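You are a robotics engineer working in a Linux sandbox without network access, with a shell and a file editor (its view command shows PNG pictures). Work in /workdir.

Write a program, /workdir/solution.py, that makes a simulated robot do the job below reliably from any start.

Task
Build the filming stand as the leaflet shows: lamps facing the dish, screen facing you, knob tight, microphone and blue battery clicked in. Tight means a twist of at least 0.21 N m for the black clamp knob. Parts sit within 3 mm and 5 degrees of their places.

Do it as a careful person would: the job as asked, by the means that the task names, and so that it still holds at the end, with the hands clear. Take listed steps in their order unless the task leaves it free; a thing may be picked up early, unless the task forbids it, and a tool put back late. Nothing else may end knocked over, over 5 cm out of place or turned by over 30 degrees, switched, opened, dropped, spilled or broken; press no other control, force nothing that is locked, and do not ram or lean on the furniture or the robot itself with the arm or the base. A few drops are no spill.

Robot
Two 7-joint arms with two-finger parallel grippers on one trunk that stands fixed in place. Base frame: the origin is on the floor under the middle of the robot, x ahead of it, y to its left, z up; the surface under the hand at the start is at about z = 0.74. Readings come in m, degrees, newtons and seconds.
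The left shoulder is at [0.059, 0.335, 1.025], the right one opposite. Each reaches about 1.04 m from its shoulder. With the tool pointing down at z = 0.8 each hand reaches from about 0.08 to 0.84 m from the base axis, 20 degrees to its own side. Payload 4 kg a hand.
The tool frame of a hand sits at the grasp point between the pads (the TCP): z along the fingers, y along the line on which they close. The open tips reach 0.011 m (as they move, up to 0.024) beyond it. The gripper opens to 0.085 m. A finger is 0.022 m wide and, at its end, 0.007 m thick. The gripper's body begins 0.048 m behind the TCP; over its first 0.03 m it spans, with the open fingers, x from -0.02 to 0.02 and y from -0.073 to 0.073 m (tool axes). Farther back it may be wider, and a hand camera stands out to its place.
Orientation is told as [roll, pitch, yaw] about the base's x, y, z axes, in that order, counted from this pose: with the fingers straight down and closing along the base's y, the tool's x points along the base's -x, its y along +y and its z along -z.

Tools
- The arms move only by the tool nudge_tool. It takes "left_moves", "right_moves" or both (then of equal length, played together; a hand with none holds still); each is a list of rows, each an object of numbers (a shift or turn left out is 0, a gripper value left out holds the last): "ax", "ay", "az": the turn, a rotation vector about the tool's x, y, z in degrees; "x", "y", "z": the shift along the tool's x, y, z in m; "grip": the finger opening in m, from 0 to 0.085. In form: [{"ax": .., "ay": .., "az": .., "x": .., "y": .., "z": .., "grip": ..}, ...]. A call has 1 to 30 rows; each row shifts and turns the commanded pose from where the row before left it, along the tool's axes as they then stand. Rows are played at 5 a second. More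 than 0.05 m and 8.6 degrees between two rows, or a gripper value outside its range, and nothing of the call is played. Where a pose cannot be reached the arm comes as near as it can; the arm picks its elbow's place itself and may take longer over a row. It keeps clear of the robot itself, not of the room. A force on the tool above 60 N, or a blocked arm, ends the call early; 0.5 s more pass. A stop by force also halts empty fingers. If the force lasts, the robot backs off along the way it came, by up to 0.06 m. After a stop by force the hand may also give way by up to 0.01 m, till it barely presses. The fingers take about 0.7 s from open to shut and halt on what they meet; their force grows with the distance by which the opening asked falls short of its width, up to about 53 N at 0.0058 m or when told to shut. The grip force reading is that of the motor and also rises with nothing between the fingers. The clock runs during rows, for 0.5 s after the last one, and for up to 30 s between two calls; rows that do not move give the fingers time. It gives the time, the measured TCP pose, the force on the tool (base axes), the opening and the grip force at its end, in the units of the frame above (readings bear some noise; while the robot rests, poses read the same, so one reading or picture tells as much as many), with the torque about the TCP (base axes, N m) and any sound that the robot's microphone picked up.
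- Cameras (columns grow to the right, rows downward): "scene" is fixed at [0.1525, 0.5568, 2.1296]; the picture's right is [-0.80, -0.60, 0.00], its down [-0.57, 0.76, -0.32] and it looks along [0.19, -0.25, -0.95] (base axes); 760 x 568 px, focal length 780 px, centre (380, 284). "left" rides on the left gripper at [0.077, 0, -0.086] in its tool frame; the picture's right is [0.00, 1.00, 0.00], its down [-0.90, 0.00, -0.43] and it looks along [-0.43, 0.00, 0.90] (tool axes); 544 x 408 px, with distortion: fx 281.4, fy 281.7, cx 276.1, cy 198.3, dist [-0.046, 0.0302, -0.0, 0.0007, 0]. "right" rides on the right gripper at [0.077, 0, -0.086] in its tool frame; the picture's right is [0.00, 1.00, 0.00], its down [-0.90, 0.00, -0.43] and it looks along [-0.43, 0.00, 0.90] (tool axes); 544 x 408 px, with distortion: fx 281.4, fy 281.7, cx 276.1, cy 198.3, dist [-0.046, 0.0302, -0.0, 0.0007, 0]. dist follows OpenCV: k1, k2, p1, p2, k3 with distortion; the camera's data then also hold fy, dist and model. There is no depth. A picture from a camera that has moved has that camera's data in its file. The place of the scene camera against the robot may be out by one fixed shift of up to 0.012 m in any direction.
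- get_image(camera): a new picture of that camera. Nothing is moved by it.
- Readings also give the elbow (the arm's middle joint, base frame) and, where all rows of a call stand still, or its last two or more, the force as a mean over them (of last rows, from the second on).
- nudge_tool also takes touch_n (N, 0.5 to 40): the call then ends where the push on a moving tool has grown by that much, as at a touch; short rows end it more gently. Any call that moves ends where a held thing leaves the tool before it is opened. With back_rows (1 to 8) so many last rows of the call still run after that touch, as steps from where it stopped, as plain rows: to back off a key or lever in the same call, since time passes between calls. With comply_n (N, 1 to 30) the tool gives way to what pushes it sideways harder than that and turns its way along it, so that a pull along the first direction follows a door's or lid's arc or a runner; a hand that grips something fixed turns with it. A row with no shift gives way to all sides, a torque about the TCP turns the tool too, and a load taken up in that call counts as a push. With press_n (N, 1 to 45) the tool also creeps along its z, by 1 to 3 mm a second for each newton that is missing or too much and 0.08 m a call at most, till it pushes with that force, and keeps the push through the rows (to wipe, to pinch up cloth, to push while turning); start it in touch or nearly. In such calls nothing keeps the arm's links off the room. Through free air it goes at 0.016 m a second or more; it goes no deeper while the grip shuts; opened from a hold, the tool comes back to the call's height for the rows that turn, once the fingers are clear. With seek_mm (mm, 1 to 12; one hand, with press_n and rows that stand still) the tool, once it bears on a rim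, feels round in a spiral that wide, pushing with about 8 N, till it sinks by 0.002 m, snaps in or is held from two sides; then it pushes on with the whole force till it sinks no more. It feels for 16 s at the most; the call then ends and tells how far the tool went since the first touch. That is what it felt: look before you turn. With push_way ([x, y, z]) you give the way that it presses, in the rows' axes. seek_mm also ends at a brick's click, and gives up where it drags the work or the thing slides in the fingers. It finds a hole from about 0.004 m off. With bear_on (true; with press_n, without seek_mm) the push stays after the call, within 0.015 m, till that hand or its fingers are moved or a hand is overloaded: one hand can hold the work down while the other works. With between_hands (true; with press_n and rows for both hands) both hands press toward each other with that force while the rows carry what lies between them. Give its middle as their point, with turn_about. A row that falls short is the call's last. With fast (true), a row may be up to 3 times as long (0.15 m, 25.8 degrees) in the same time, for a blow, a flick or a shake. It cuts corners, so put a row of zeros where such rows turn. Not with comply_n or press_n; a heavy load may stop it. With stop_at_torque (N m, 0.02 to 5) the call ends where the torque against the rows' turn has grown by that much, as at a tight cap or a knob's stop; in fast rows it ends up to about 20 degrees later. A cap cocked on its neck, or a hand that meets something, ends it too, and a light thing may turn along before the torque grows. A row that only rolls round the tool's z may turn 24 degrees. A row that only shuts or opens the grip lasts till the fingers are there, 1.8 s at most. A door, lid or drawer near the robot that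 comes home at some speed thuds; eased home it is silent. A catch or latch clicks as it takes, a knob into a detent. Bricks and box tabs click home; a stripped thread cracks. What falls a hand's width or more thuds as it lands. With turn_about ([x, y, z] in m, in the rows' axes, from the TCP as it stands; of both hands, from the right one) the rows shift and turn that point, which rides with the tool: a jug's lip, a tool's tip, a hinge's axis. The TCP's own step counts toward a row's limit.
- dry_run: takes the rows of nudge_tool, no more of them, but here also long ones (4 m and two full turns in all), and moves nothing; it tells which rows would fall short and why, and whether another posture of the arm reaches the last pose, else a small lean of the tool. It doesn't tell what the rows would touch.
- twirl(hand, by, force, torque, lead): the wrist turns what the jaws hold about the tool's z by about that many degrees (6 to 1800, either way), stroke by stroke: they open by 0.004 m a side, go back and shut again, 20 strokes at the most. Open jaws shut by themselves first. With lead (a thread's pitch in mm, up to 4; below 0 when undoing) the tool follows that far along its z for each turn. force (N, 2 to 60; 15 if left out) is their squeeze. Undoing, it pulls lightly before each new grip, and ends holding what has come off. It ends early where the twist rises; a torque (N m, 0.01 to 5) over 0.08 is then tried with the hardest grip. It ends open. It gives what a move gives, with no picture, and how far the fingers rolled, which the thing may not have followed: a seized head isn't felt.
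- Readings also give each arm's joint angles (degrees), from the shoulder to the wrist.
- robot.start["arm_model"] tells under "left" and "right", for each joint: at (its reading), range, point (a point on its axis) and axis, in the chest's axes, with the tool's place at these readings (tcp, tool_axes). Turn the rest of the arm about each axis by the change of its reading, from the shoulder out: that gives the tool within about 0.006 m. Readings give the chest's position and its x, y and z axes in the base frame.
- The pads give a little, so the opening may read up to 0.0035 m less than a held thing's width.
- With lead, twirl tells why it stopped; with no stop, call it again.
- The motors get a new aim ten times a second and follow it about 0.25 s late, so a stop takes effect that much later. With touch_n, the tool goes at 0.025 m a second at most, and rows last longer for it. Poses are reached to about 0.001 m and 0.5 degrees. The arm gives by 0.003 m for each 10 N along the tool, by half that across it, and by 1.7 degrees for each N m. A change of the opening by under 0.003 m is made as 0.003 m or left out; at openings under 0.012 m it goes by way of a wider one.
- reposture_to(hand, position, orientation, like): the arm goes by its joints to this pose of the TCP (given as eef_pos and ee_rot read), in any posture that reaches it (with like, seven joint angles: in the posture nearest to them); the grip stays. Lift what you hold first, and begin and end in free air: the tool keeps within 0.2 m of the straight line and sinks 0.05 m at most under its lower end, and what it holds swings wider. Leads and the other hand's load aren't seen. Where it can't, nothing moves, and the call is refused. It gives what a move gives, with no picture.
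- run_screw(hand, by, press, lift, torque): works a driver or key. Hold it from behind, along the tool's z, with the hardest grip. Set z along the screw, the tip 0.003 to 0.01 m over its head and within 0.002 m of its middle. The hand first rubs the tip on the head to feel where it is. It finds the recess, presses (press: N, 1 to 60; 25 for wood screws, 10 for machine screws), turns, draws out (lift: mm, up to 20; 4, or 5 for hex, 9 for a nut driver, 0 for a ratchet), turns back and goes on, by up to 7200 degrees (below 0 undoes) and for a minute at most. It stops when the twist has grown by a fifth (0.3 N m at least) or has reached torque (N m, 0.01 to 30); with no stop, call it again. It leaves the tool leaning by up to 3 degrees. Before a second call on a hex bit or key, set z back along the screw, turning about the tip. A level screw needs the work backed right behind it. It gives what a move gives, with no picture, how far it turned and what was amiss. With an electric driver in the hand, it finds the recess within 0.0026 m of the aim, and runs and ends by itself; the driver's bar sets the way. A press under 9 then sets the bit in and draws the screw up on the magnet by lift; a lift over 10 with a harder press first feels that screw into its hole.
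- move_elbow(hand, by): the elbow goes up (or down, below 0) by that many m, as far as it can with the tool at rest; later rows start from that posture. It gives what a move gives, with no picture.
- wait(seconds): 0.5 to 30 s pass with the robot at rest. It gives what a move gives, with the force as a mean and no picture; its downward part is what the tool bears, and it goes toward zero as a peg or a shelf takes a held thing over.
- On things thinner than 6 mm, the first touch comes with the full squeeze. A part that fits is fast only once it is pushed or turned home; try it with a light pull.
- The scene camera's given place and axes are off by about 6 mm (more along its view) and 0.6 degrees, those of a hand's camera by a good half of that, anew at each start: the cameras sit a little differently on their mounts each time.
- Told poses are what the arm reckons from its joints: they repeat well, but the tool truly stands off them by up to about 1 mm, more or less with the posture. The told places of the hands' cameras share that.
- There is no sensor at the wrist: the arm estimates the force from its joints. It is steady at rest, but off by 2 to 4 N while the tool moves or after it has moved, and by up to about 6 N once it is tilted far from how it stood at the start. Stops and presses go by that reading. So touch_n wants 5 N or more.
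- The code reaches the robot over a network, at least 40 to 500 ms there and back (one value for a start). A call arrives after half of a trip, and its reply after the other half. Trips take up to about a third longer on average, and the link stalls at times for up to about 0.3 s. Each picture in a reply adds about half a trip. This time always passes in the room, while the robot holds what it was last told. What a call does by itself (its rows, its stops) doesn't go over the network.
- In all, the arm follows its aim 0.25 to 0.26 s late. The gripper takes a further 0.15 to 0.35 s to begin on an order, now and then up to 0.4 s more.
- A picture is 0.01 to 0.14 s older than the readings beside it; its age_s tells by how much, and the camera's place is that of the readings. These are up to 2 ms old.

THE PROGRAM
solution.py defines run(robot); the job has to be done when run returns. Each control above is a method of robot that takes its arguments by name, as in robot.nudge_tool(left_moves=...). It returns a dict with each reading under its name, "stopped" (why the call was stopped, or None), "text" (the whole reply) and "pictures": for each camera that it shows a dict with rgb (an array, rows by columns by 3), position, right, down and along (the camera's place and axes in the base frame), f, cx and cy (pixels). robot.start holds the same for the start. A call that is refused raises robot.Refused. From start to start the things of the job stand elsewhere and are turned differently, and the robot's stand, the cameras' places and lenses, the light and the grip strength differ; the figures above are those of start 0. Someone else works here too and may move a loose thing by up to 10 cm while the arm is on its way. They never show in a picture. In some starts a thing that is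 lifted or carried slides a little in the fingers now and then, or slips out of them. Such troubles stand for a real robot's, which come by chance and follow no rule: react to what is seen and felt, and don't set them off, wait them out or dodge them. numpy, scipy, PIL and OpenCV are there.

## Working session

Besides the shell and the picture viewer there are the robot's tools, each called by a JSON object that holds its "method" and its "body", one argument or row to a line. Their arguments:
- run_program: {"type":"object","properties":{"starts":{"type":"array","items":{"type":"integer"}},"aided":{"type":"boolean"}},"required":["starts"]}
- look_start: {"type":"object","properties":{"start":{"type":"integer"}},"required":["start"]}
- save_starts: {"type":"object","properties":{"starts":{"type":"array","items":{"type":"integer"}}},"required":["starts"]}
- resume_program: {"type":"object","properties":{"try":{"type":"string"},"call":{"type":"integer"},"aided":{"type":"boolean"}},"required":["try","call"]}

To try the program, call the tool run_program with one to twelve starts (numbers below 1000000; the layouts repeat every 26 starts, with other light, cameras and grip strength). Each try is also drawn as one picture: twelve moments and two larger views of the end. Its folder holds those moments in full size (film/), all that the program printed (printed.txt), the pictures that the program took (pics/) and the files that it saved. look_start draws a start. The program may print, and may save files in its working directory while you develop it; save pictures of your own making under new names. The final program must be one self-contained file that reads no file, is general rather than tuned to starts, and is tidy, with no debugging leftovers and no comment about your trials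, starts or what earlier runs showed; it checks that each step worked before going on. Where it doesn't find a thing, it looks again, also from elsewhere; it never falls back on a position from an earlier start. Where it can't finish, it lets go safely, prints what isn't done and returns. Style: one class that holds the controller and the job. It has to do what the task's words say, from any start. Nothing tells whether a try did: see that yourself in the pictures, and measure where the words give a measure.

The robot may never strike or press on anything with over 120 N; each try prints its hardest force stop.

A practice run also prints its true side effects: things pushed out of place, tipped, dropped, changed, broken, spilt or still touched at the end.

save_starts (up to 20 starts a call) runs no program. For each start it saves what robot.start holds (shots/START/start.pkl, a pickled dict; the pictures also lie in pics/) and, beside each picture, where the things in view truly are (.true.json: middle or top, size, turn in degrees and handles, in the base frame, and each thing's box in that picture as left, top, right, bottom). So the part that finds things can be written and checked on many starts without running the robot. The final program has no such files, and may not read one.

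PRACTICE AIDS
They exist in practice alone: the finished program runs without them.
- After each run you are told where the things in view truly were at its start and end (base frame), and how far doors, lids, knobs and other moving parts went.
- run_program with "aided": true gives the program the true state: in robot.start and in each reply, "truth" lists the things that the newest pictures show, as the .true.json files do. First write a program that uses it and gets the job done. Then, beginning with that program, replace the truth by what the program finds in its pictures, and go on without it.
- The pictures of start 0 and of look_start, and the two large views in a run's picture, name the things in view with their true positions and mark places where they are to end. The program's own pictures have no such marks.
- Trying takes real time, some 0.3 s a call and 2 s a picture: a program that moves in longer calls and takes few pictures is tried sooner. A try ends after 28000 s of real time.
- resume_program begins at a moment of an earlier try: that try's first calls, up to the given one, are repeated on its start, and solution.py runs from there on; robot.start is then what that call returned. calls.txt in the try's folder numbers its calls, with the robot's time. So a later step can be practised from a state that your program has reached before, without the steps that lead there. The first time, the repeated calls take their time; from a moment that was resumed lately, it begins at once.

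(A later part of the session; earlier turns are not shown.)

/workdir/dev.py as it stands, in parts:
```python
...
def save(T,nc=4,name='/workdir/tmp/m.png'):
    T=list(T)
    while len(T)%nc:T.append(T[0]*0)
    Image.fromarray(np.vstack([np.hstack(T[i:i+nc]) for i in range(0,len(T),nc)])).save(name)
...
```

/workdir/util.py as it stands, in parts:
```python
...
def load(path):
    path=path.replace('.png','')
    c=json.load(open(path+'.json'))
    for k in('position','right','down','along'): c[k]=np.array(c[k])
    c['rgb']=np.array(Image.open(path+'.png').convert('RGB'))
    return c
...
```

```bash
cd /workdir && cat src/c_vision.py; cat dev.py; cat tmp/fake.py
```

```text
# ---------------------------------------------------------------------------------------------
# Pictures, and fitting the models to their edges.
# ---------------------------------------------------------------------------------------------

def camera_pose(picture):
    axes = np.stack([picture['right'], picture['down'], picture['along']], 1)
    return pose(Rotation.from_matrix(axes).as_matrix(), picture['position'])


def oriented_distances(image):
    """For each of eight edge directions, every pixel's distance to such an edge, in eighths of a pixel."""
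    smooth = np.log(cv2.GaussianBlur(image, (0, 0), 0.7) + 45)
    dx, dy = cv2.Sobel(smooth, -1, 1, 0), cv2.Sobel(smooth, -1, 0, 1)
    channel = np.argmax(dx * dx + dy * dy, -1)[..., None]
    dx, dy = [np.take_along_axis(d, channel, -1)[..., 0] for d in (dx, dy)]
    edges = cv2.Canny((dx * 1000).astype(np.int16), (dy * 1000).astype(np.int16), 90, 170, L2gradient=True) > 0
    direction = np.arctan2(dx, -dy) * 8 / np.pi
    near = [edges & (np.abs((direction - k + 4) % 8 - 4) < 1) for k in range(8)]
    return np.stack([np.minimum(8 * cv2.distanceTransform((~mask).astype(np.uint8), cv2.DIST_L2, 5), 255) for mask in near]).astype(np.uint8)


def colour_tones(image):
    """Every pixel's hue, saturation and value as one index, with the table's wood brought to a set brightness."""
    hue, _, value = cv2.split(cv2.cvtColor(image, cv2.COLOR_RGB2HSV))
    saturation = (value - image.min(-1)) / (value + 15)
    wood = value[(hue > 20) & (hue < 34) & (saturation > 0.31) & (saturation < 0.46)]
    gain = np.clip(150 / np.median(wood), 0.75, 1.25) if len(wood) > 3000 else 1
    levels = [(hue * 64 / 360).astype(int) % 64, (saturation * 32).astype(int), np.minimum(value * gain / 8, 31).astype(int)]
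    return np.ravel_multi_index(levels, (64, 32, 32)).astype(np.uint16)


CELL = 4


def pixel_rays(view, pixels):
    """The points at unit depth that pixels look at."""
    matrix = np.array([[view.focal[0], 0, view.centre[0]], [0, view.focal[1], view.centre[1]], [0, 0, 1]])
    flat = cv2.undistortPoints(np.reshape(pixels, (-1, 1, 2)).astype(float), matrix, view.dist)[:, 0]
    return apply(view.camera, np.c_[flat, np.ones(len(flat))])


def blind_depths(view):
    """For each cell of a few pixels, the depth at which a hand blocks the sight."""
    cells = np.indices(view.size[::-1] // CELL)[::-1].transpose(1, 2, 0)
    shares = box_entries(view.blinds, view.camera[:3, 3], pixel_rays(view, (cells + 0.5) * CELL), -1 * MM)
    return shares.reshape(cells.shape[:2]).astype(np.float32)


def make_view(picture, hand, tool, blinds, correction=np.eye(4)):
    """A picture with its camera; `told` is the camera's place as the robot gives it, blinds are the hands."""
    image = cv2.GaussianBlur(np.ascontiguousarray(picture['rgb']).astype(np.float32), (0, 0), 0.6)
    told = camera_pose(picture)
    view = Record(image=image, told=told, camera=told @ correction, hand=hand, tool=tool, blinds=blinds,
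                  focal=np.array([picture['f'], picture.get('fy', picture['f'])]),
                  centre=np.array([picture['cx'], picture['cy']]) - 0.5,
                  dist=np.array(picture.get('dist', [0] * 5), float), size=np.array(image.shape[1::-1]),
                  distances=oriented_distances(image), tones=colour_tones(image))
    view.blind_depths = blind_depths(view)
    return view


def project(view, points):
    """Pixels of points, and their depths."""
    local = (points - view.camera[:3, 3]) @ view.camera[:3, :3]
    depth = local[..., 2]
    x, y = np.moveaxis(np.clip(local[..., :2] / np.maximum(depth, 1e-3)[..., None], -2, 2), -1, 0)
    k1, k2, p1, p2, k3 = view.dist
    r2 = x * x + y * y
    gain = 1 + r2 * (k1 + r2 * (k2 + r2 * k3))
    bent = np.stack([x * gain + 2 * p1 * x * y + p2 * (r2 + 2 * x * x),
                     y * gain + 2 * p2 * x * y + p1 * (r2 + 2 * y * y)], -1)
    return bent * view.focal + view.centre, depth


def in_picture(view, pixels, depth, border=3):
    return (depth > 0.02) & ((pixels > border) & (pixels < view.size - 1 - border)).all(-1)


def sampled(image, pixels):
    """Values of an image at an (n, m, 2) array of pixels."""
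    pixels = pixels.astype(np.float32)
    return cv2.remap(image, pixels[..., 0], pixels[..., 1], cv2.INTER_LINEAR, borderMode=cv2.BORDER_REPLICATE)


def facing_weights(shape, eye):
    """How well each edge sample should show from an eye (or eyes) given in the shape's frame."""
    sight = unit(eye[..., None, :] - shape.points)
    a, b = np.sum(sight * shape.normals[0], -1), np.sum(sight * shape.normals[1], -1)
    high, low = np.maximum(a, b), np.minimum(a, b)
    ridge = np.where(high > 0.03, np.where(np.abs(low) < 0.1, 0.5, 1.0), 0)
    return np.choose(shape.kinds, [ridge, 0.3 * (low > 0.15), 1.0 * (high * low < 0), 1.0 * (low > 0.15)])


def hidden(view, points, others):
    """Whether the hand or other things, given as (shape, pose), hide each point."""
    eye = view.camera[:3, 3]
    out = boxes_hide(view.blinds, eye, points, 0)
    if len(points):
        middle = points.mean(0)
        way, spread = middle - eye, np.linalg.norm(points - middle, axis=1).max()
        for shape, t in others:
            offset = apply(t, shape.middle) - eye
            nearest = np.clip(offset @ way / (way @ way), 0, 1) * way
            if np.linalg.norm(offset - nearest) < shape.radius + spread:
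                out |= shape_hides(shape, t, eye, points)
    return out


def visible_edges(view, shape, t, others=()):
    """Indices and weights of the edge samples that a view shows."""
    eye = view.camera[:3, 3]
    weights = facing_weights(shape, apply(inverse(t), eye))
    index = np.nonzero(weights)[0]
    points = apply(t, shape.points[index])
    keep = in_picture(view, *project(view, points))
    index, points = index[keep], points[keep]
    index = index[~hidden(view, points, [(shape, t), *others])]
    return index, weights[index]


def edge_frames(view, points, tangents):
    """Pixels of edge points, the edge's direction and normal there, and pixels per metre along it."""
    pixels = project(view, points)[0]
    step = project(view, points + tangents * 1e-4)[0] - pixels
    along = unit(step)
    return pixels, along, along[..., ::-1] * (-1, 1), np.linalg.norm(step, axis=-1) / 1e-4


def edge_offsets(view, pixels, along, normal, reach, rising):
    """Distance along the normal to the likeliest edge in the picture, and how distinct that is (0 to 1)."""
    steps = np.arange(-np.ceil(reach) - 1.5, np.ceil(reach) + 1.6, 0.5)
    line = pixels[:, None] + steps[:, None] * normal[:, None]
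    profile = sum(sampled(view.image, line + side * along[:, None]) for side in (-1.2, 0, 1.2)) / 3
    change = profile[:, 2:] - profile[:, :-2]
    slope = np.linalg.norm(change, axis=-1) * np.where(change.sum(-1) * rising[:, None] < 0, 0.1, 1)
    level = profile[:, 1:-1].mean(-1)
    before, here, after = slope[:, :-2], slope[:, 1:-1], slope[:, 2:]
    contrast = (here / (0.05 * level[:, 1:-1] + 3.5)) ** 2
    strength = np.where((here >= before) & (here > after), contrast / (1 + contrast), 0)
    places = steps[2:-2] + 0.25 * (before - after) / np.minimum(before - 2 * here + after, -1e-6)
    best = np.argmax(strength * (1 + 0.1 * np.log1p(contrast)) / (1 + (places / reach * 1.5) ** 2), axis=1)
    rows = np.arange(len(best))
    return np.where(strength[rows, best] > 0, places[rows, best], reach), strength[rows, best]


def direction_bins(along):
    return np.round(np.arctan2(along[..., 1], along[..., 0]) * 8 / np.pi).astype(int) % 8


def closeness(spread):
    """A table that turns stored edge distances into scores."""
    return np.exp(-0.5 * (np.arange(256) / 8 / spread) ** 2).astype(np.float32)


def picture_shift(view, shape, t, seen, reach):
    """The shift in the picture that lays the seen edge samples best on its edges."""
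    index, weights = [a[::len(a) // 300 + 1] for a in seen]
    pixels, along, _, scale = edge_frames(view, apply(t, shape.points[index]), shape.tangents[index] @ t[:3, :3].T)
    shifts = np.array(list(itertools.product(range(-reach, reach + 1), repeat=2)))
    x, y = np.clip(pixels.round().astype(int) + shifts[:, None], 0, view.size - 1).transpose(2, 0, 1)
    scores = closeness(1.2)[view.distances[direction_bins(along), y, x]] @ (weights * scale * shape.lengths[index])
    return shifts[np.argmax(scores * (1 - 0.05 * np.sum(shifts ** 2, 1) / reach ** 2))]


def edge_terms(view, shape, t, seen, reach, shift=(0, 0)):
    """For the seen edge samples: world points, gradient of their offset, offset, distinctness and length."""
    index, weights = seen
    points = apply(t, shape.points[index])
    pixels, along, normal, scale = edge_frames(view, points, shape.tangents[index] @ t[:3, :3].T)
    gradient = np.sum((project(view, points + np.eye(3)[:, None] * 1e-5)[0] - pixels) * normal, -1).T / 1e-5
    rising = np.sum(gradient * (shape.lit[index] @ t[:3, :3].T), 1)
    offsets, strength = edge_offsets(view, pixels + shift, along, normal, reach, rising)
    lengths = weights * scale * shape.lengths[index]
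    return Record(points=points, gradient=gradient, offsets=offsets + normal @ shift, strength=strength, lengths=lengths,
                  weights=np.minimum(lengths / 4, 1) * strength / (1 + (offsets / (0.3 * reach)) ** 2) ** 2)


def motion_rows(terms, about):
    return np.hstack([np.cross(terms.points - about, terms.gradient), terms.gradient])


def spreads(tilt, yaw, across, height, axes=np.eye(3)):
    """The weight matrix of a belief about a pose, from its spreads in degrees and millimetres."""
    frame = np.kron(np.eye(2), axes)
    return frame @ np.diag(np.r_[np.radians([tilt, tilt, yaw]), np.array([across, across, height]) * MM] ** -2) @ frame.T


STANDING = spreads(0.02, 10, 20, 0.02)
FREE = spreads(10, 10, 10, 10)
VIEW_ERROR = spreads(0.03, 0.03, 0.35, 0.35)


def view_equations(rows, camera_rows, terms):
    """Normal equations of one view, allowing for the small error in its camera's place."""
    weighted = np.hstack([rows, camera_rows]).T * np.concatenate([e.weights for e in terms])
    matrix, vector = weighted @ np.hstack([rows, camera_rows]), weighted @ np.concatenate([e.offsets for e in terms])
    gain = matrix[:-6, -6:] @ np.linalg.inv(matrix[-6:, -6:] + VIEW_ERROR)
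    return matrix[:-6, :-6] - gain @ matrix[-6:, :-6], vector[:-6] - gain @ vector[-6:]


def fitted(shape, t, views, others=(), belief=FREE, slide=0, reaches=(4, 3, 3, 2, 2), about=None):
    """The pose near t that lays the shape's edges on those in the views; it may first slide by some pixels."""
    about, moved = apply(t, shape.middle) if about is None else about, np.zeros(6)
    for k, reach in enumerate(reaches):
        if k % 3 == 0:
            seen = [visible_edges(view, shape, t, others) for view in views]
        matrix, vector = belief.copy(), -belief @ moved
        for view, edges in zip(views, seen):
            if len(edges[0]) > 5:
                shift = picture_shift(view, shape, t, edges, slide) if slide and not k else (0, 0)
                terms = edge_terms(view, shape, t, edges, reach, shift)
                more = view_equations(motion_rows(terms, about), motion_rows(terms, view.camera[:3, 3]), [terms])
                matrix, vector = matrix + more[0], vector + more[1]
        change = np.linalg.solve(matrix, vector)
        t, about, moved = twisted(t, change, about), about + change[3:], moved + change
    return t


def calibrate(views, things, mounts, others=(), slides=(12, 6, 3, 0, 0, 0, 0)):
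    """Adjusts the corrections of the cameras' mounts together with the poses of things that stand on the table."""
    beliefs = [STANDING] * len(things) + [spreads(0.7, 0.7, 5, 5)] * len(mounts)
    size, hands = 6 * len(beliefs), list(mounts)
    for slide in slides:
        matrix, vector = np.zeros((size, size)), np.zeros(size)
        for k, belief in enumerate(beliefs):
            matrix[6 * k:6 * k + 6, 6 * k:6 * k + 6] = belief
        for k, hand in enumerate(hands, len(things)):
            vector[6 * k:6 * k + 6] = -beliefs[k] @ np.r_[rotation_vector(mounts[hand][:3, :3]), mounts[hand][:3, 3]]
        for view in views:
            view.camera = view.told @ mounts[view.hand]
            rows, camera_rows, terms, slot = [], [], [], 6 * (len(things) + hands.index(view.hand))
            for k, thing in enumerate(things):
                seen = visible_edges(view, thing.shape, thing.pose, others)
                if len(seen[0]) > 80:
                    shift = picture_shift(view, thing.shape, thing.pose, seen, slide) if slide else (0, 0)
                    terms.append(edge_terms(view, thing.shape, thing.pose, seen, 3 if slide else 2, shift))
                    camera_rows.append(-motion_rows(terms[-1], view.camera[:3, 3]) @ np.kron(np.eye(2), view.camera[:3, :3]))
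                    rows.append(np.zeros((len(seen[0]), size)))
                    rows[-1][:, 6 * k:6 * k + 6] = motion_rows(terms[-1], thing.pose[:3, 3])
                    rows[-1][:, slot:slot + 6] = camera_rows[-1]
            if terms:
                more = view_equations(np.vstack(rows), np.vstack(camera_rows), terms)
                matrix, vector = matrix + more[0], vector + more[1]
        changes = np.linalg.solve(matrix, vector).reshape(-1, 6)
        for thing, change in zip(things, changes):
            thing.pose = twisted(thing.pose, change, thing.pose[:3, 3])
        for hand, change in zip(hands, changes[len(things):]):
            mounts[hand] = mounts[hand] @ twisted(np.eye(4), change, np.zeros(3))
    for view in views:
        view.camera = view.told @ mounts[view.hand]


def edge_match(shape, t, views, others=()):
    """The length in pixels of the shape's edges that the views should show, and of those that they do show."""
    due = found = 0
    for view in views:
        seen = visible_edges(view, shape, t, others)
        if len(seen[0]):
            terms = edge_terms(view, shape, t, seen, 2)
            due += terms.lengths.sum()
            found += terms.lengths @ (terms.strength * np.exp(-0.5 * (terms.offsets / 0.8) ** 2))
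    return due, found
import pickle,sys,time,glob,json
for f in sorted(glob.glob('/workdir/src/[a-d]*.py')): exec(compile(open(f).read(),f,'exec'))
from PIL import Image
np.set_printoptions(precision=2,suppress=True,linewidth=150)
def show(t): return f"{np.round(t[:3,3]*1000,1)} {np.round(Rotation.from_matrix(t[:3,:3]).as_euler('xyz',degrees=True),1)}"
def load_views(run):
    V=[]
    for e in pickle.load(open(f'/workdir/runs/{run}/log.pkl','rb')):
        v=make_view(e['pic'],e['hand'],e['tool'],placed(joined([finger_boxes(e['width']),link_boxes(e['width'])]),e['tool']));v.name=e['name'];v.truth=e.get('truth');V.append(v)
    return V
def draw(img,view,shape,t,others=(),col=(0,255,0),z=1,off=(0,0)):
    idx,w=visible_edges(view,shape,t,others)
    P=apply(t,shape.points[idx]);T=shape.tangents[idx]@t[:3,:3].T*shape.lengths[idx][:,None]*0.25
    a=(project(view,P-T)[0]-off+0.5)*z-0.5;b=(project(view,P+T)[0]-off+0.5)*z-0.5
    for p,q in zip(a,b): cv2.line(img,tuple((p*16).astype(int)),tuple((q*16).astype(int)),col,1,cv2.LINE_AA,4)
def tile(view,items,size=380,zoom=1.0,full=False):
    sh,t=items[0]
    if full:
        img=view.image.clip(0,255).astype(np.uint8).copy();z=1;off=np.zeros(2)
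    else:
        px=project(view,apply(t,sh.corners))[0];c=(px.min(0)+px.max(0))/2;r=min(max((px.max(0)-px.min(0)).max()/2*1.15/zoom,20),272);z=size/(2*r);off=c-r
        M=np.array([[z,0,(-off[0]+0.5)*z-0.5],[0,z,(-off[1]+0.5)*z-0.5]])
        img=cv2.warpAffine(view.image,M,(size,size),flags=cv2.INTER_CUBIC).clip(0,255).astype(np.uint8)
    for k,(sh,t) in enumerate(items): draw(img,view,sh,t,items[:k]+items[k+1:],z=z,off=off,col=(0,255,0) if k==0 or full else (0,200,255))
    return img[::-1,::-1]
def save(T,nc=4,name='/workdir/tmp/m.png'):
    T=list(T)
    while len(T)%nc:T.append(T[0]*0)
    Image.fromarray(np.vstack([np.hstack(T[i:i+nc]) for i in range(0,len(T),nc)])).save(name)
NAMES={'camera stand base':'base','small tasting dish':'dish','white reflector card':'card','blue monitor':'monitor','white power bank':'power bank','square column':'column','red boom':'boom','small black camera':'camera','orange windshield':'windshield','lamp stalk':'stalk','grey lamp head':'head','yellow lamp battery':'yellow battery','lamp diffuser':'diffuser'}
def truths(s):
    seen={}
    for f in glob.glob(f'/workdir/shots/{s%26}/pics/*.true.json'):
        for t in json.load(open(f))['things']:
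            if t['name'] in NAMES: seen[(NAMES[t['name']],tuple(t['centre']))]=dict(t,kind=NAMES[t['name']])
    return list(seen.values())
import solution as S,pickle,numpy as np,os,sys
class Fake:
    def __init__(s,n):
        s.start=pickle.load(open(f'/workdir/shots/{n}/start.pkl','rb'));s.R=dict(s.start);ch=S.pose(np.transpose(s.start['chest axes']),s.start['chest position']);s.arms={h:S.make_arm(s.start['arm_model'][h],ch) for h in('left','right')}
    def nudge_tool(s,**k):
        for h in s.arms:
            rows=k.get(h+'_moves')
            if not rows: continue
            r,p,y=s.R[h+'_ee_rot'];T=S.pose(S.tool_rotation(y,p,r),s.R[h+'_eef_pos']);q=np.array(s.R[h+'_joint angles'])
            for w in rows:
                T=T@S.pose(S.Rotation.from_rotvec(np.radians([w.get(a,0) for a in('ax','ay','az')])).as_matrix(),[w.get(a,0) for a in'xyz'])
                for _ in range(3): q,_=S.joint_step(s.arms[h],q,T)
            s.R.update({h+'_eef_pos':T[:3,3],h+'_ee_rot':S.Rotation.from_matrix(T[:3,:3]@S.DOWN).as_euler('xyz',degrees=True),h+'_joint angles':q,'stopped':None});s.R['clock']+=len(rows)*0.2+0.5
        return s.R
    def get_image(s,camera): return {'pictures':{camera:None}}
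    def move_elbow(s,**k): return s.R
if __name__=='__main__':
    n=int(sys.argv[1]);os.makedirs(f'/tmp/x_start{n}',exist_ok=True);os.chdir(f'/tmp/x_start{n}');S.run(Fake(n))
```

View /workdir/start0/pics/000_scene.png

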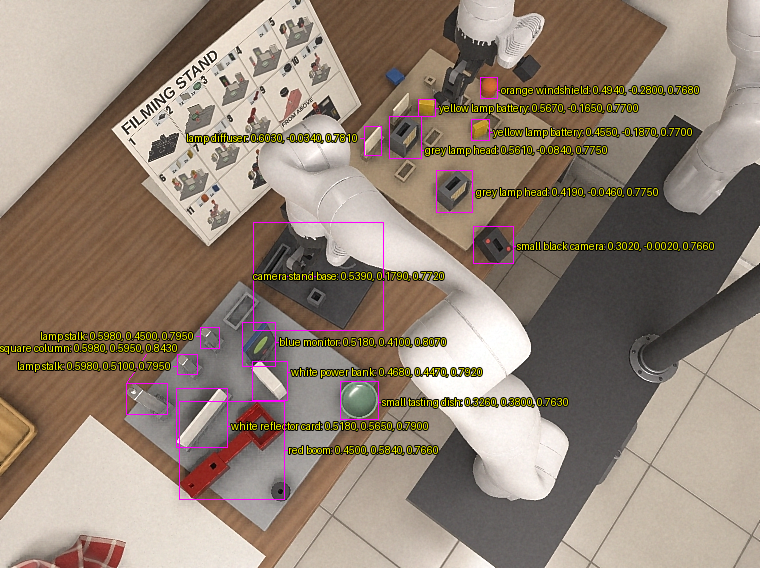

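```bash
cd /workdir; ls tmp data; ls runs; ls runs/012_start26 | head; cat solution.py | tail -50
```

```text
data:
cal.pkl
corr_left8.pkl
corr_right8.pkl
hand8.pkl
lay.pkl
leaf.pkl
left8.pkl
right8.pkl

tmp:
a.png
b.png
c_vision_old.py
cal.py
crop.py
det.py
e1.py
e2.py
e3.py
fake.py
fb.py
fh.py
fh2.py
fp.py
ft.py
fu.py
fu2.py
fur.py
g1.py
ik.py
lay.py
leaf.py
leaf0.png
leaf1.png
leaf2.png
m.png
m0.png
m1.png
m2.png
mount.py
ortho.py
s4.png
s8.png
seed.py
sh.py
sheet.py
summ.py
t1.py
t2.py
v1.py
wall.py
003_start0
004_start0
005_start8
006_start8
007_start8
008_start8
009_start8
010_start8
011_start8
012_start26
012_start27
012_start29
012_start35
calls.txt
film
film.png
log.pkl
pics
printed.txt
solution.py
    def call(self, control, **arguments):
        reply = getattr(self.robot, control)(**arguments);self.readings.update(reply);return reply
    def tool(self, hand):
        roll, pitch, yaw = self.readings[f'{hand}_ee_rot']
        return pose(tool_rotation(yaw, pitch, roll), self.readings[f'{hand}_eef_pos'])
    def joints(self, hand): return np.array(self.readings[f'{hand}_joint angles'], float)
    def obstacles(self,hand):
        o='left' if hand=='right' else 'right';L=limb_frames(self.arms[o],self.joints(o)[None])[0]
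        return joined([self.fixed,placed(hand_boxes(OPEN),self.tool(o)),placed(LIMBS[0],L[0]),placed(LIMBS[1],L[1])])
    def drive(self,hand,route):
        rows=[]
        for a,b,far in route.legs:
            if np.abs(a-b).max()>1e-6: rows+=rows_along(a,straight_way(a,b,0.07,17,far))+[{}]
        rows+=[{}]
        for i in range(0,len(rows),30): r=self.call('nudge_tool',**{hand+'_moves':rows[i:i+30]},fast=True)
        e=inverse(route.legs[-1][1])@self.tool(hand)
        print(hand,len(rows),r['clock'],r['stopped'],np.round(e[:3,3]*1000),round(angle_of(e),1),np.round(self.joints(hand)),np.round(route.joints-self.joints(hand)))
    def look(self,hand,name):
        r=self.robot.get_image(camera=hand);o='left' if hand=='right' else 'right'
        self.log.append(dict(name=name,hand=hand,pic=r['pictures'][hand],tool=self.tool(hand),width=self.readings[hand+'_width'],otool=self.tool(o),ojoints=self.joints(o),truth=r.get('truth')))
    def look_at(self,hand,target,distance,like,name):
        t=time.time();tools=viewpoints(np.array(target),distance);obs=self.obstacles(hand)
        cost=strain(self.arms[hand],tools)*0.3+(angle_of(like.T@tools[:,:3,:3])/20)**2
        order=[i for i in np.argsort(cost)[:60] if np.isfinite(cost[i])]
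        order=np.array(order)[box_gaps(hand_boxes(OPEN),tools[order],obs)>0.02] if order else []
        for i in order[:12]:
            route=plan_route(self.arms[hand],self.joints(hand),self.tool(hand),tools[i],hand_boxes(OPEN),obs)
            if route: print(name,'plan %.2f cost %.1f'%(time.time()-t,cost[i]),end=' ');self.drive(hand,route);self.look(hand,name);return
        print('no view',hand,name,target)
    def go(self,hand,T):
        route=plan_route(self.arms[hand],self.joints(hand),self.tool(hand),T,hand_boxes(OPEN),self.obstacles(hand))
        if route: self.drive(hand,route)
        else: print('no route')
def run(robot):
    t0=time.time();c=Col(robot);s=int(os.getcwd().split('start')[-1])%26
    B,G,D=pickle.load(open('/workdir/data/lay.pkl','rb'))[s];C={'left':G[:3,3],'right':D[0][:3,3]};B=B[:3,3]
    for h in HANDS: c.log.append(dict(name='start',hand=h,pic=robot.start['pictures'][h],tool=c.tool(h),width=OPEN,truth=robot.start.get('truth')))
    for h,sd in zip(HANDS,(1,-1)):
        c.go(h,pose(tool_rotation(25*sd,-5),(0.42,0.05+0.20*sd,1.14)));c.look(h,'high')
    mid=(C['left']+C['right'])/2
    c.fixed=joined([box_set([as_box(block(700,2000,0,835,600)),as_box(block(500,1100,0,880,-80)),as_box(block(200,520,0,1010,max(mid[0],B[0])*1000+330,mid[1]*1000))]),placed(box_set([as_box(block(60,60,0,200,-105,115)),as_box(block(260,120,0,128,-10,75))]),G)])
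    for h,sd in zip(HANDS,(1,-1)):
        for yaw in (0,90,180,270):
            y=yaw*sd;w=turn(EZ,y)@EX
            for k in ((-1,1) if yaw in(0,90) else (1,-1)):
                c.look_at(h,C[h]+w*0.14*k+(0.02,0,0),0.34,tool_rotation(y,-10),'tray')
            if yaw in (0,90,180): c.look_at(h,B,0.26,tool_rotation(y+sd*20,-10),'base')
        c.go(h,pose(tool_rotation(180),(0.36,0.05+0.45*sd,1.12)))
    t=c.readings['clock'];r=c.call('move_elbow',hand='right',by=0.3);print(r['clock']-t,r['stopped'],c.joints('right'))
    pickle.dump(c.log,open('log.pkl','wb'));print('real',t0,time.time(),c.readings['clock'])
```

```bash
cd /workdir && cat tmp/wall.py; cat > tmp/walls.py <<'E'
import pickle,numpy as np,cv2
from PIL import Image
T=[]
for s in range(0,26):
    st=pickle.load(open(f'/workdir/shots/{s}/start.pkl','rb'));p=st['pictures']['scene']
    # ortho at table height
    xs=np.linspace(1.5,-0.3,150);ys=np.linspace(1.3,-1.3,216)
    X,Y=np.meshgrid(xs,ys,indexing='ij');P=np.stack([X,Y,0*X+0.74],-1)-np.array(p['position'])
    d=P@np.array(p['along']);u=p['f']*(P@np.array(p['right']))/d+p['cx'];v=p['f']*(P@np.array(p['down']))/d+p['cy']
    im=cv2.remap(np.ascontiguousarray(p['rgb']),u.astype(np.float32),v.astype(np.float32),cv2.INTER_LINEAR)
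    for y in(-0.7,0.7):
        c=int((1.3-y)/2.6*215);im[::3,c]=(255,0,0)
    cv2.putText(im,str(s),(2,14),0,0.5,(0,255,0));T.append(im)
while len(T)%6:T.append(T[0]*0)
Image.fromarray(np.vstack([np.hstack(T[i:i+6]) for i in range(0,len(T),6)])).save('/workdir/tmp/m.png')
E
python tmp/walls.py
```

```text
from dev import *
V=load_views('012_start35');v=V[3]
# baseboard points in the rotated tile (x-544,y) -> raw pixel
for x,y in[(925-544,262),(1005-544,385)]:
    p=pixel_rays(v,np.array([[543-x,407-y]]))[0];e=v.camera[:3,3];print(e+(p-e)*(0-e[2])/(p[2]-e[2]))
for x,y in[(1042-544,172),(975-544,85)]:
    p=pixel_rays(v,np.array([[543-x,407-y]]))[0];e=v.camera[:3,3];print('table',e+(p-e)*(0.74-e[2])/(p[2]-e[2]))
st=pickle.load(open('shots/0/start.pkl','rb'));ch=pose(np.transpose(st['chest axes']),st['chest position'])
for h,sd in(('left',1),('right',-1)):
    a=make_arm(st['arm_model'][h],ch);r,p,y=st[h+'_ee_rot'];T=pose(tool_rotation(y,p,r),st[h+'_eef_pos']);G=pose(tool_rotation(90*sd),(0.40,0.54*sd+0.04,1.09))
    r=plan_route(a,np.array(st[h+'_joint angles']),T,G,hand_boxes(OPEN),box_set([]));print(h,r and r.joints)
```

View /workdir/tmp/m.png

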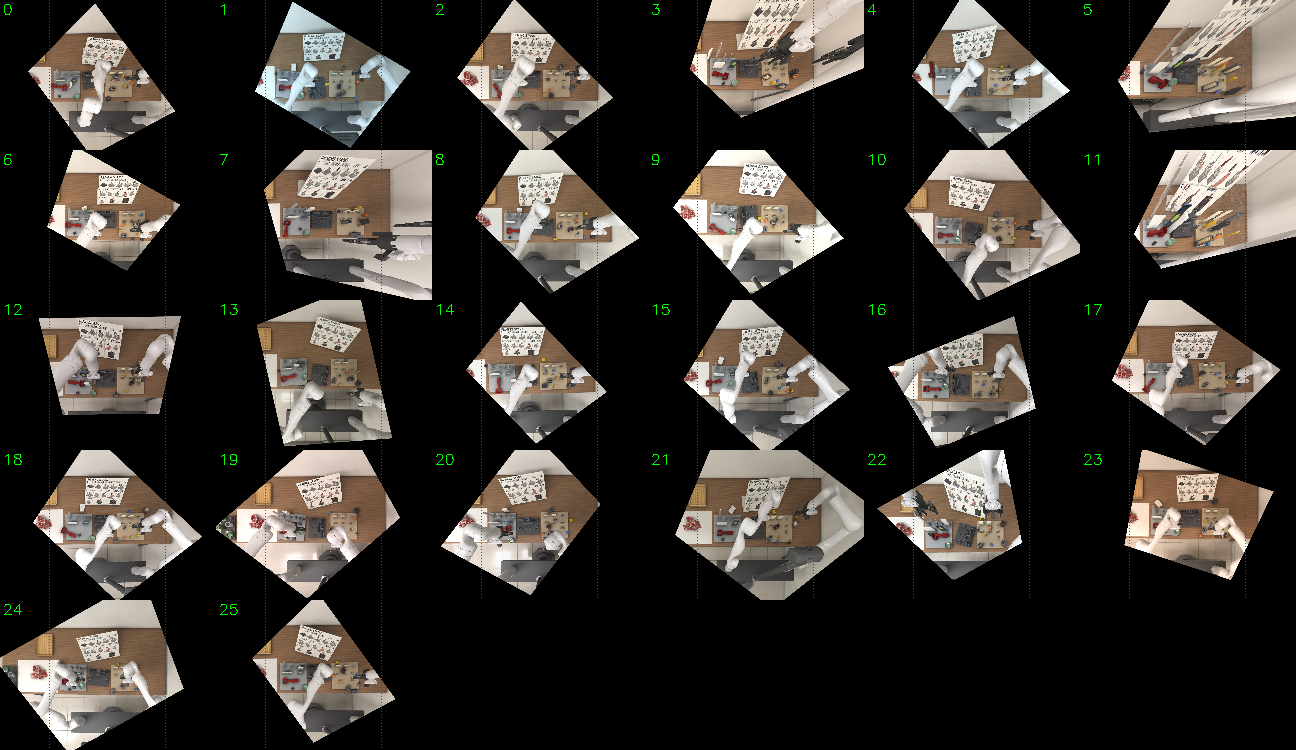

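```bash
cd /workdir && cat > tmp/walls.py <<'E'
import pickle,numpy as np,cv2
from PIL import Image
L=pickle.load(open('/workdir/data/lay.pkl','rb'))
T=[]
for s in (1,3,7,12,18,21,24,19):
    st=pickle.load(open(f'/workdir/shots/{s}/start.pkl','rb'));p=st['pictures']['scene']
    B,G,D=L[s];m=(G[:3,3]+D[0][:3,3])/2;print(s,m.round(2),D[0][:3,3].round(2),np.round(st['chest position'],2))
    xs=np.linspace(0.8,-0.6,210)+m[0];ys=np.linspace(1.3,-1.2,375)+m[1]
    X,Y=np.meshgrid(xs,ys,indexing='ij');P=np.stack([X,Y,0*X+0.74],-1)-np.array(p['position'])
    d=P@np.array(p['along']);u=p['f']*(P@np.array(p['right']))/d+p['cx'];v=p['f']*(P@np.array(p['down']))/d+p['cy']
    im=cv2.remap(np.ascontiguousarray(p['rgb']),u.astype(np.float32),v.astype(np.float32),cv2.INTER_LINEAR)
    for y in(-0.9,-0.8,0.6):
        c=int((1.3-y)/2.5*374);im[::3,c]=(255,0,0)
    cv2.putText(im,str(s),(2,14),0,0.5,(0,255,0));T.append(im)
while len(T)%3:T.append(T[0]*0)
Image.fromarray(np.vstack([np.hstack(T[i:i+3]) for i in range(0,len(T),3)])).save('/workdir/tmp/m.png')
print(np.round([(L[s][1][1,3]+L[s][2][0][1,3])/2 for s in range(26)],2))
E
python tmp/walls.py
```

```text
1 [0.48 0.08 0.74] [ 0.48 -0.23  0.74] [-0.   -0.    1.02]
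3 [0.63 0.07 0.74] [ 0.63 -0.24  0.74] [-0.   -0.    1.02]
7 [0.63 0.02 0.74] [ 0.62 -0.3   0.74] [-0.    0.    1.02]
12 [0.53 0.03 0.74] [ 0.53 -0.28  0.74] [-0.   -0.    1.02]
18 [0.58 0.03 0.74] [ 0.58 -0.28  0.74] [-0.   -0.    1.02]
21 [0.53 0.03 0.74] [ 0.53 -0.28  0.74] [-0.   -0.    1.02]
24 [0.59 0.13 0.74] [ 0.59 -0.18  0.74] [-0.    0.    1.02]
19 [0.58 0.08 0.74] [ 0.58 -0.23  0.74] [ 0.   -0.    1.02]
[ 0.18  0.08  0.13  0.07 -0.02  0.08  0.03  0.02 -0.02  0.07 -0.02  0.07
  0.03  0.07  0.13  0.08  0.12  0.02  0.03  0.08  0.13  0.03  0.08 -0.02
  0.13  0.08]
```

View /workdir/tmp/m.png

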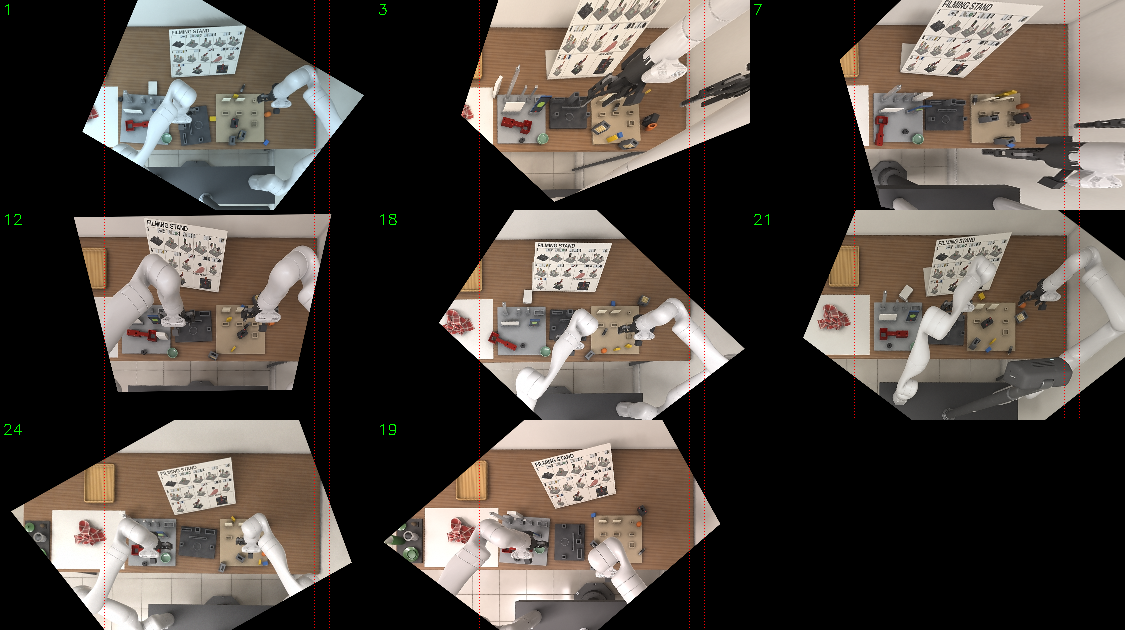

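```bash
cd /workdir && head -5 runs/011_start8/calls.txt | cut -c1-250; tail -3 runs/011_start8/calls.txt | cut -c1-250; ls runs/011_start8 runs/011_start8/pics | head -30; tail -20 runs/011_start8/printed.txt | cut -c1-400; cat exp_head.py | head -60
```

```text
1 4.6 s nudge_tool
2 5.7 s wait
3 5.8 s get_image
4 7.0 s nudge_tool
5 7.8 s nudge_tool
222 539.6 s nudge_tool
223 541.0 s nudge_tool
224 543.8 s nudge_tool
runs/011_start8:
calls.txt
film
film.png
log.pkl
pics
printed.txt
solution.py

runs/011_start8/pics:
176_left.json
176_left.png
189_left.json
189_left.png
192_left.json
192_left.png
198_left.json
198_left.png
201_left.json
201_left.png
205_left.json
205_left.png
215_left.json
215_left.png
218_left.json
218_left.png
222_left.json
222_left.png
225_left.json
225_left.png
  down: p=[567.8 -27.2 954.2] r=[-0.5, -0.1, -6.2] F=[-0.3, 0.4, 1.6] T=[0.02, 0.04, 0.11] w=33.9 g=42.4 dt=2.6/3.1 stop=e on the tool changed by as much as was asked 
   rest [ 1.   0.6 26.5] [-0.2 -0.2  0.1]
  seek: p=[567.5 -24.  930.2] r=[-0.7, 0.5, -6.0] F=[0.3, -0.6, 2.0] T=[0.1, 0.01, 0.05] w=33.9 g=42.5 dt=6.6/10.6 stop=nk and bears again, or is held from two sides the left tool went since the first touch: [0.0002, 0.003, -0.024]
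   rest [-2.  -0.3  2.8] [-0.8 -0.4  0.3]
boom on base [ -1.1  36.2 160.7] [0.7 0.2 0.2]
== knob
 seen [-0.4 -1.   0. ] [ 0.  -0.  -0.1]
  held: p=[439.1 381.  775.6] r=[0.0, 0.5, 179.7] F=[0.4, 1.8, -1.2] T=[-0.19, 0.02, 0.0] w=32.1 g=41.4 dt=1.1/0.9 stop= 
 host [ 0.1 -0.9 -0. ] [ 0. -0.  0.]
 in hand [ 0.4 -0.2  0. ] [ 0.2 -0.1  0. ] to goal [-0.3  2.1  7.4] [-0.2 -0.2  0.1]
 in hand [ 0.  0. -0.] [ 0.1 -0.1  0. ] to goal [ 0.5 -0.1 -0.3] [ 0.1 -0.  -0.2]
  down: p=[565.6 -24.6 966.2] r=[-0.2, 1.0, 173.8] F=[0.7, -0.9, 0.6] T=[0.04, 0.02, 0.08] w=32.1 g=41.4 dt=2.0/2.1 stop=e on the tool changed by as much as was asked 
   rest [-0.5 -0.8  7.6] [ 0.1 -0.2 -0.1]
  twirl: p=[565.5 -26.8 964. ] r=[0.2, -0.9, -36.3] F=[2.8, 1.4, -1.4] T=[-0.2, 0.44, 0.14] w=47.7 g=0.1 dt=66.8/65.4 stop= fingers rolled: 930.0|strokes: 6
  twirl: p=[566.3 -24.5 962.5] r=[-0.3, -0.2, -26.1] F=[0.1, 0.0, 1.2] T=[0.08, 0.01, -0.03] w=47.7 g=0.0 dt=61.4/58.3 stop= fingers rolled: 710.0|strokes: 5
  twirl: p=[566.  -25.5 960.9] r=[0.4, -0.1, 37.3] F=[-0.3, 1.3, -1.0] T=[-0.09, -0.05, 0.07] w=47.1 g=0.1 dt=55.8/55.4 stop=e wrist rose to the torque asked for fingers rolled: 502.0|strokes: 5
the twist at the wrist rose to the torque asked for
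== head
 seen [-0.3  0.2 -0.2] [-0.  0.  0.]
  held: p=[ 562.2 -204.9  797.5] r=[0.4, 0.0, -94.0] F=[1.0, -0.1, 1.0] T=[0.05, 0.15, 0.06] w=56.1 g=41.4 dt=1.1/1.3 stop= 
import time, pickle, os
np.set_printoptions(precision=2,suppress=True,linewidth=150)
def tp(p,r): return pose(Rotation.from_euler('xyz',r,degrees=True).as_matrix()@DOWN,p)
def show(t): return f"{np.round(t[:3,3]*1000,1)} {np.round(Rotation.from_matrix(t[:3,:3]).as_euler('xyz',degrees=True),1)}"
def diff(a,b):
    d=inverse(a)@b; return f"{np.round(d[:3,3]*1000,1)} {np.round(np.degrees(Rotation.from_matrix(d[:3,:3]).as_rotvec()),1)}"
def fit(shape,t,views,others=(),sd=(0.001,0.001,0.1,0.01,0.01,0.0005),axes=np.eye(3),reaches=(10,8,6,4,3,2,2)):
    A=np.kron(np.eye(2),axes);P=A@np.diag(1/np.array(sd)**2)@A.T;x0=np.zeros(6);about=apply(t,shape.middle)
    for reach in reaches:
        H=P.copy();g=-P@x0;res=[]
        for v in views:
            seen=visible_edges(v,shape,t,others)
            if len(seen[0])<3: continue
            e=edge_terms(v,shape,t,seen,reach);w=robust_weights(e,reach)*1.2;J=motion_rows(e,about)
            H+=J.T@(J*w[:,None]);g+=J.T@(w*e.offsets);res.append(e.offsets)
        x=np.linalg.solve(H,g);t=twisted(t,x,about);about=about+x[3:];x0+=x
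    return t
class X:
    def __init__(s,robot,corr):
        s.r=robot;s.last=robot.start;s.corr=corr;s.log=[];s.mount={}
    def tool(s,h): return tp(s.last[h+'_eef_pos'],s.last[h+'_ee_rot'])
    def call(s,name,h,tag='',**kw):
        t=time.time();c=s.last['clock'];s.last=getattr(s.r,name)(**kw);L=s.last
        if tag or L['stopped']: print(f"  {tag}: p={np.round(np.array(L[h+'_eef_pos'])*1000,1)} r={L[h+'_ee_rot']} F={L[h+'_wrist_force']} T={L[h+'_wrist_torque']} w={L[h+'_width']*1000:.1f} g={L[h+'_grasp_force']} dt={L['clock']-c:.1f}/{time.time()-t:.1f} stop={(L['stopped'] or '')[15:].split(';')[0][-45:]}", '|'.join(l for l in L['text'].split('\n') if not l.startswith(('left_','right_','chest','clock','stopped','stops so','left joints','right joints'))))
        return L
    def rows(s,T,W,step=0.045,grip=None):
        rows=[]
        for G in W:
            d=G[:3,3]-T[:3,3];rv=Rotation.from_matrix(T[:3,:3].T@G[:3,:3]).as_rotvec()
            n=int(max(1,np.ceil(np.linalg.norm(d)/step),np.ceil(np.degrees(np.linalg.norm(rv))/8.4)));R=T[:3,:3]
            for i in range(n):
                rows.append(dict(zip(('x','y','z','ax','ay','az'),map(float,np.r_[R.T@d/n,np.degrees(rv/n)]))));R=R@Rotation.from_rotvec(rv/n).as_matrix()
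                if grip is not None: rows[-1]['grip']=grip
            T=G
        return rows
    def go(s,h,*W,tag='',step=0.045,grip=None,**kw):
        rows=s.rows(s.tool(h),W,step,grip)
        for i in range(0,len(rows),30): s.call('nudge_tool',h,tag,**{h+'_moves':rows[i:i+30]},**kw)
    def by(s,h,d,**kw): s.go(h,shifted(s.tool(h),np.array(d)*MM),**kw)
    def grip(s,h,w,tag='grip'): s.call('nudge_tool',h,tag,**{h+'_moves':[dict(grip=w)]})
    def wait(s,h,tag='wait'): s.call('wait',h,tag,seconds=0.5)
    def look(s,h,name=''):
        p=s.r.get_image(camera=h)['pictures'][h];v=make_view(p,h);v.camera=v.told@s.corr[h]
        v.tool=v.told@inverse(pose(MOUNT[:3,:3],np.array({'left':(77.3,-1.45,-85.6),'right':(76.3,.85,-85.65)}[h])*MM))
        v.tool[:3,:3]=s.tool(h)[:3,:3]
        w=s.last[h+'_width'];v.blinds=placed(joined([finger_boxes(w),link_boxes(w)]),v.tool)
        o='left' if h=='right' else 'right'
        s.log.append(dict(name=name,hand=h,pic=p,pos=s.last[h+'_eef_pos'],rot=s.last[h+'_ee_rot'],width=w,opos=s.last[o+'_eef_pos'],orot=s.last[o+'_ee_rot']));pickle.dump(s.log,open('log.pkl','wb'))
        return v
    def take(s,h,shape,t,g,opening,up=60,squeeze=0.0,sd=(0.002,0.002,0.1,0.01,0.01,0.0002)):
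        """g: tool in part"""
        G=t@g;s.go(h,shifted(s.tool(h),(0,0,max(0,1.0-s.tool(h)[2,3]))),shifted(G,(0,0,max(0.05,1.0-G[2,3]))),shifted(G,(0,0,0.05)),grip=opening);s.wait(h,'')
        v=s.look(h,'before');t2=fit(shape,t,[v],sd=sd);print(' seen',diff(t,t2));G=t2@g
        s.go(h,G);s.go(h,G);s.grip(h,squeeze,'');s.wait(h,'held')
        hold=inverse(s.tool(h))@t2;s.by(h,(0,0,up));s.wait(h,'')
        return hold
    def hover(s,h,shape,hold,goal,above,host=None,n=2,off=(0,0,0)):
        H=shifted(goal,np.array([0,0,above])*MM);G=H@inverse(hold);zz=max(s.tool(h)[2,3],G[2,3]+0.09)
        s.go(h,shifted(s.tool(h),(0,0,zz-s.tool(h)[2,3])),shifted(G,(0,0,zz-G[2,3])),shifted(G,(0,0,0.008)));s.wait(h,'')
        for k in range(n):
```

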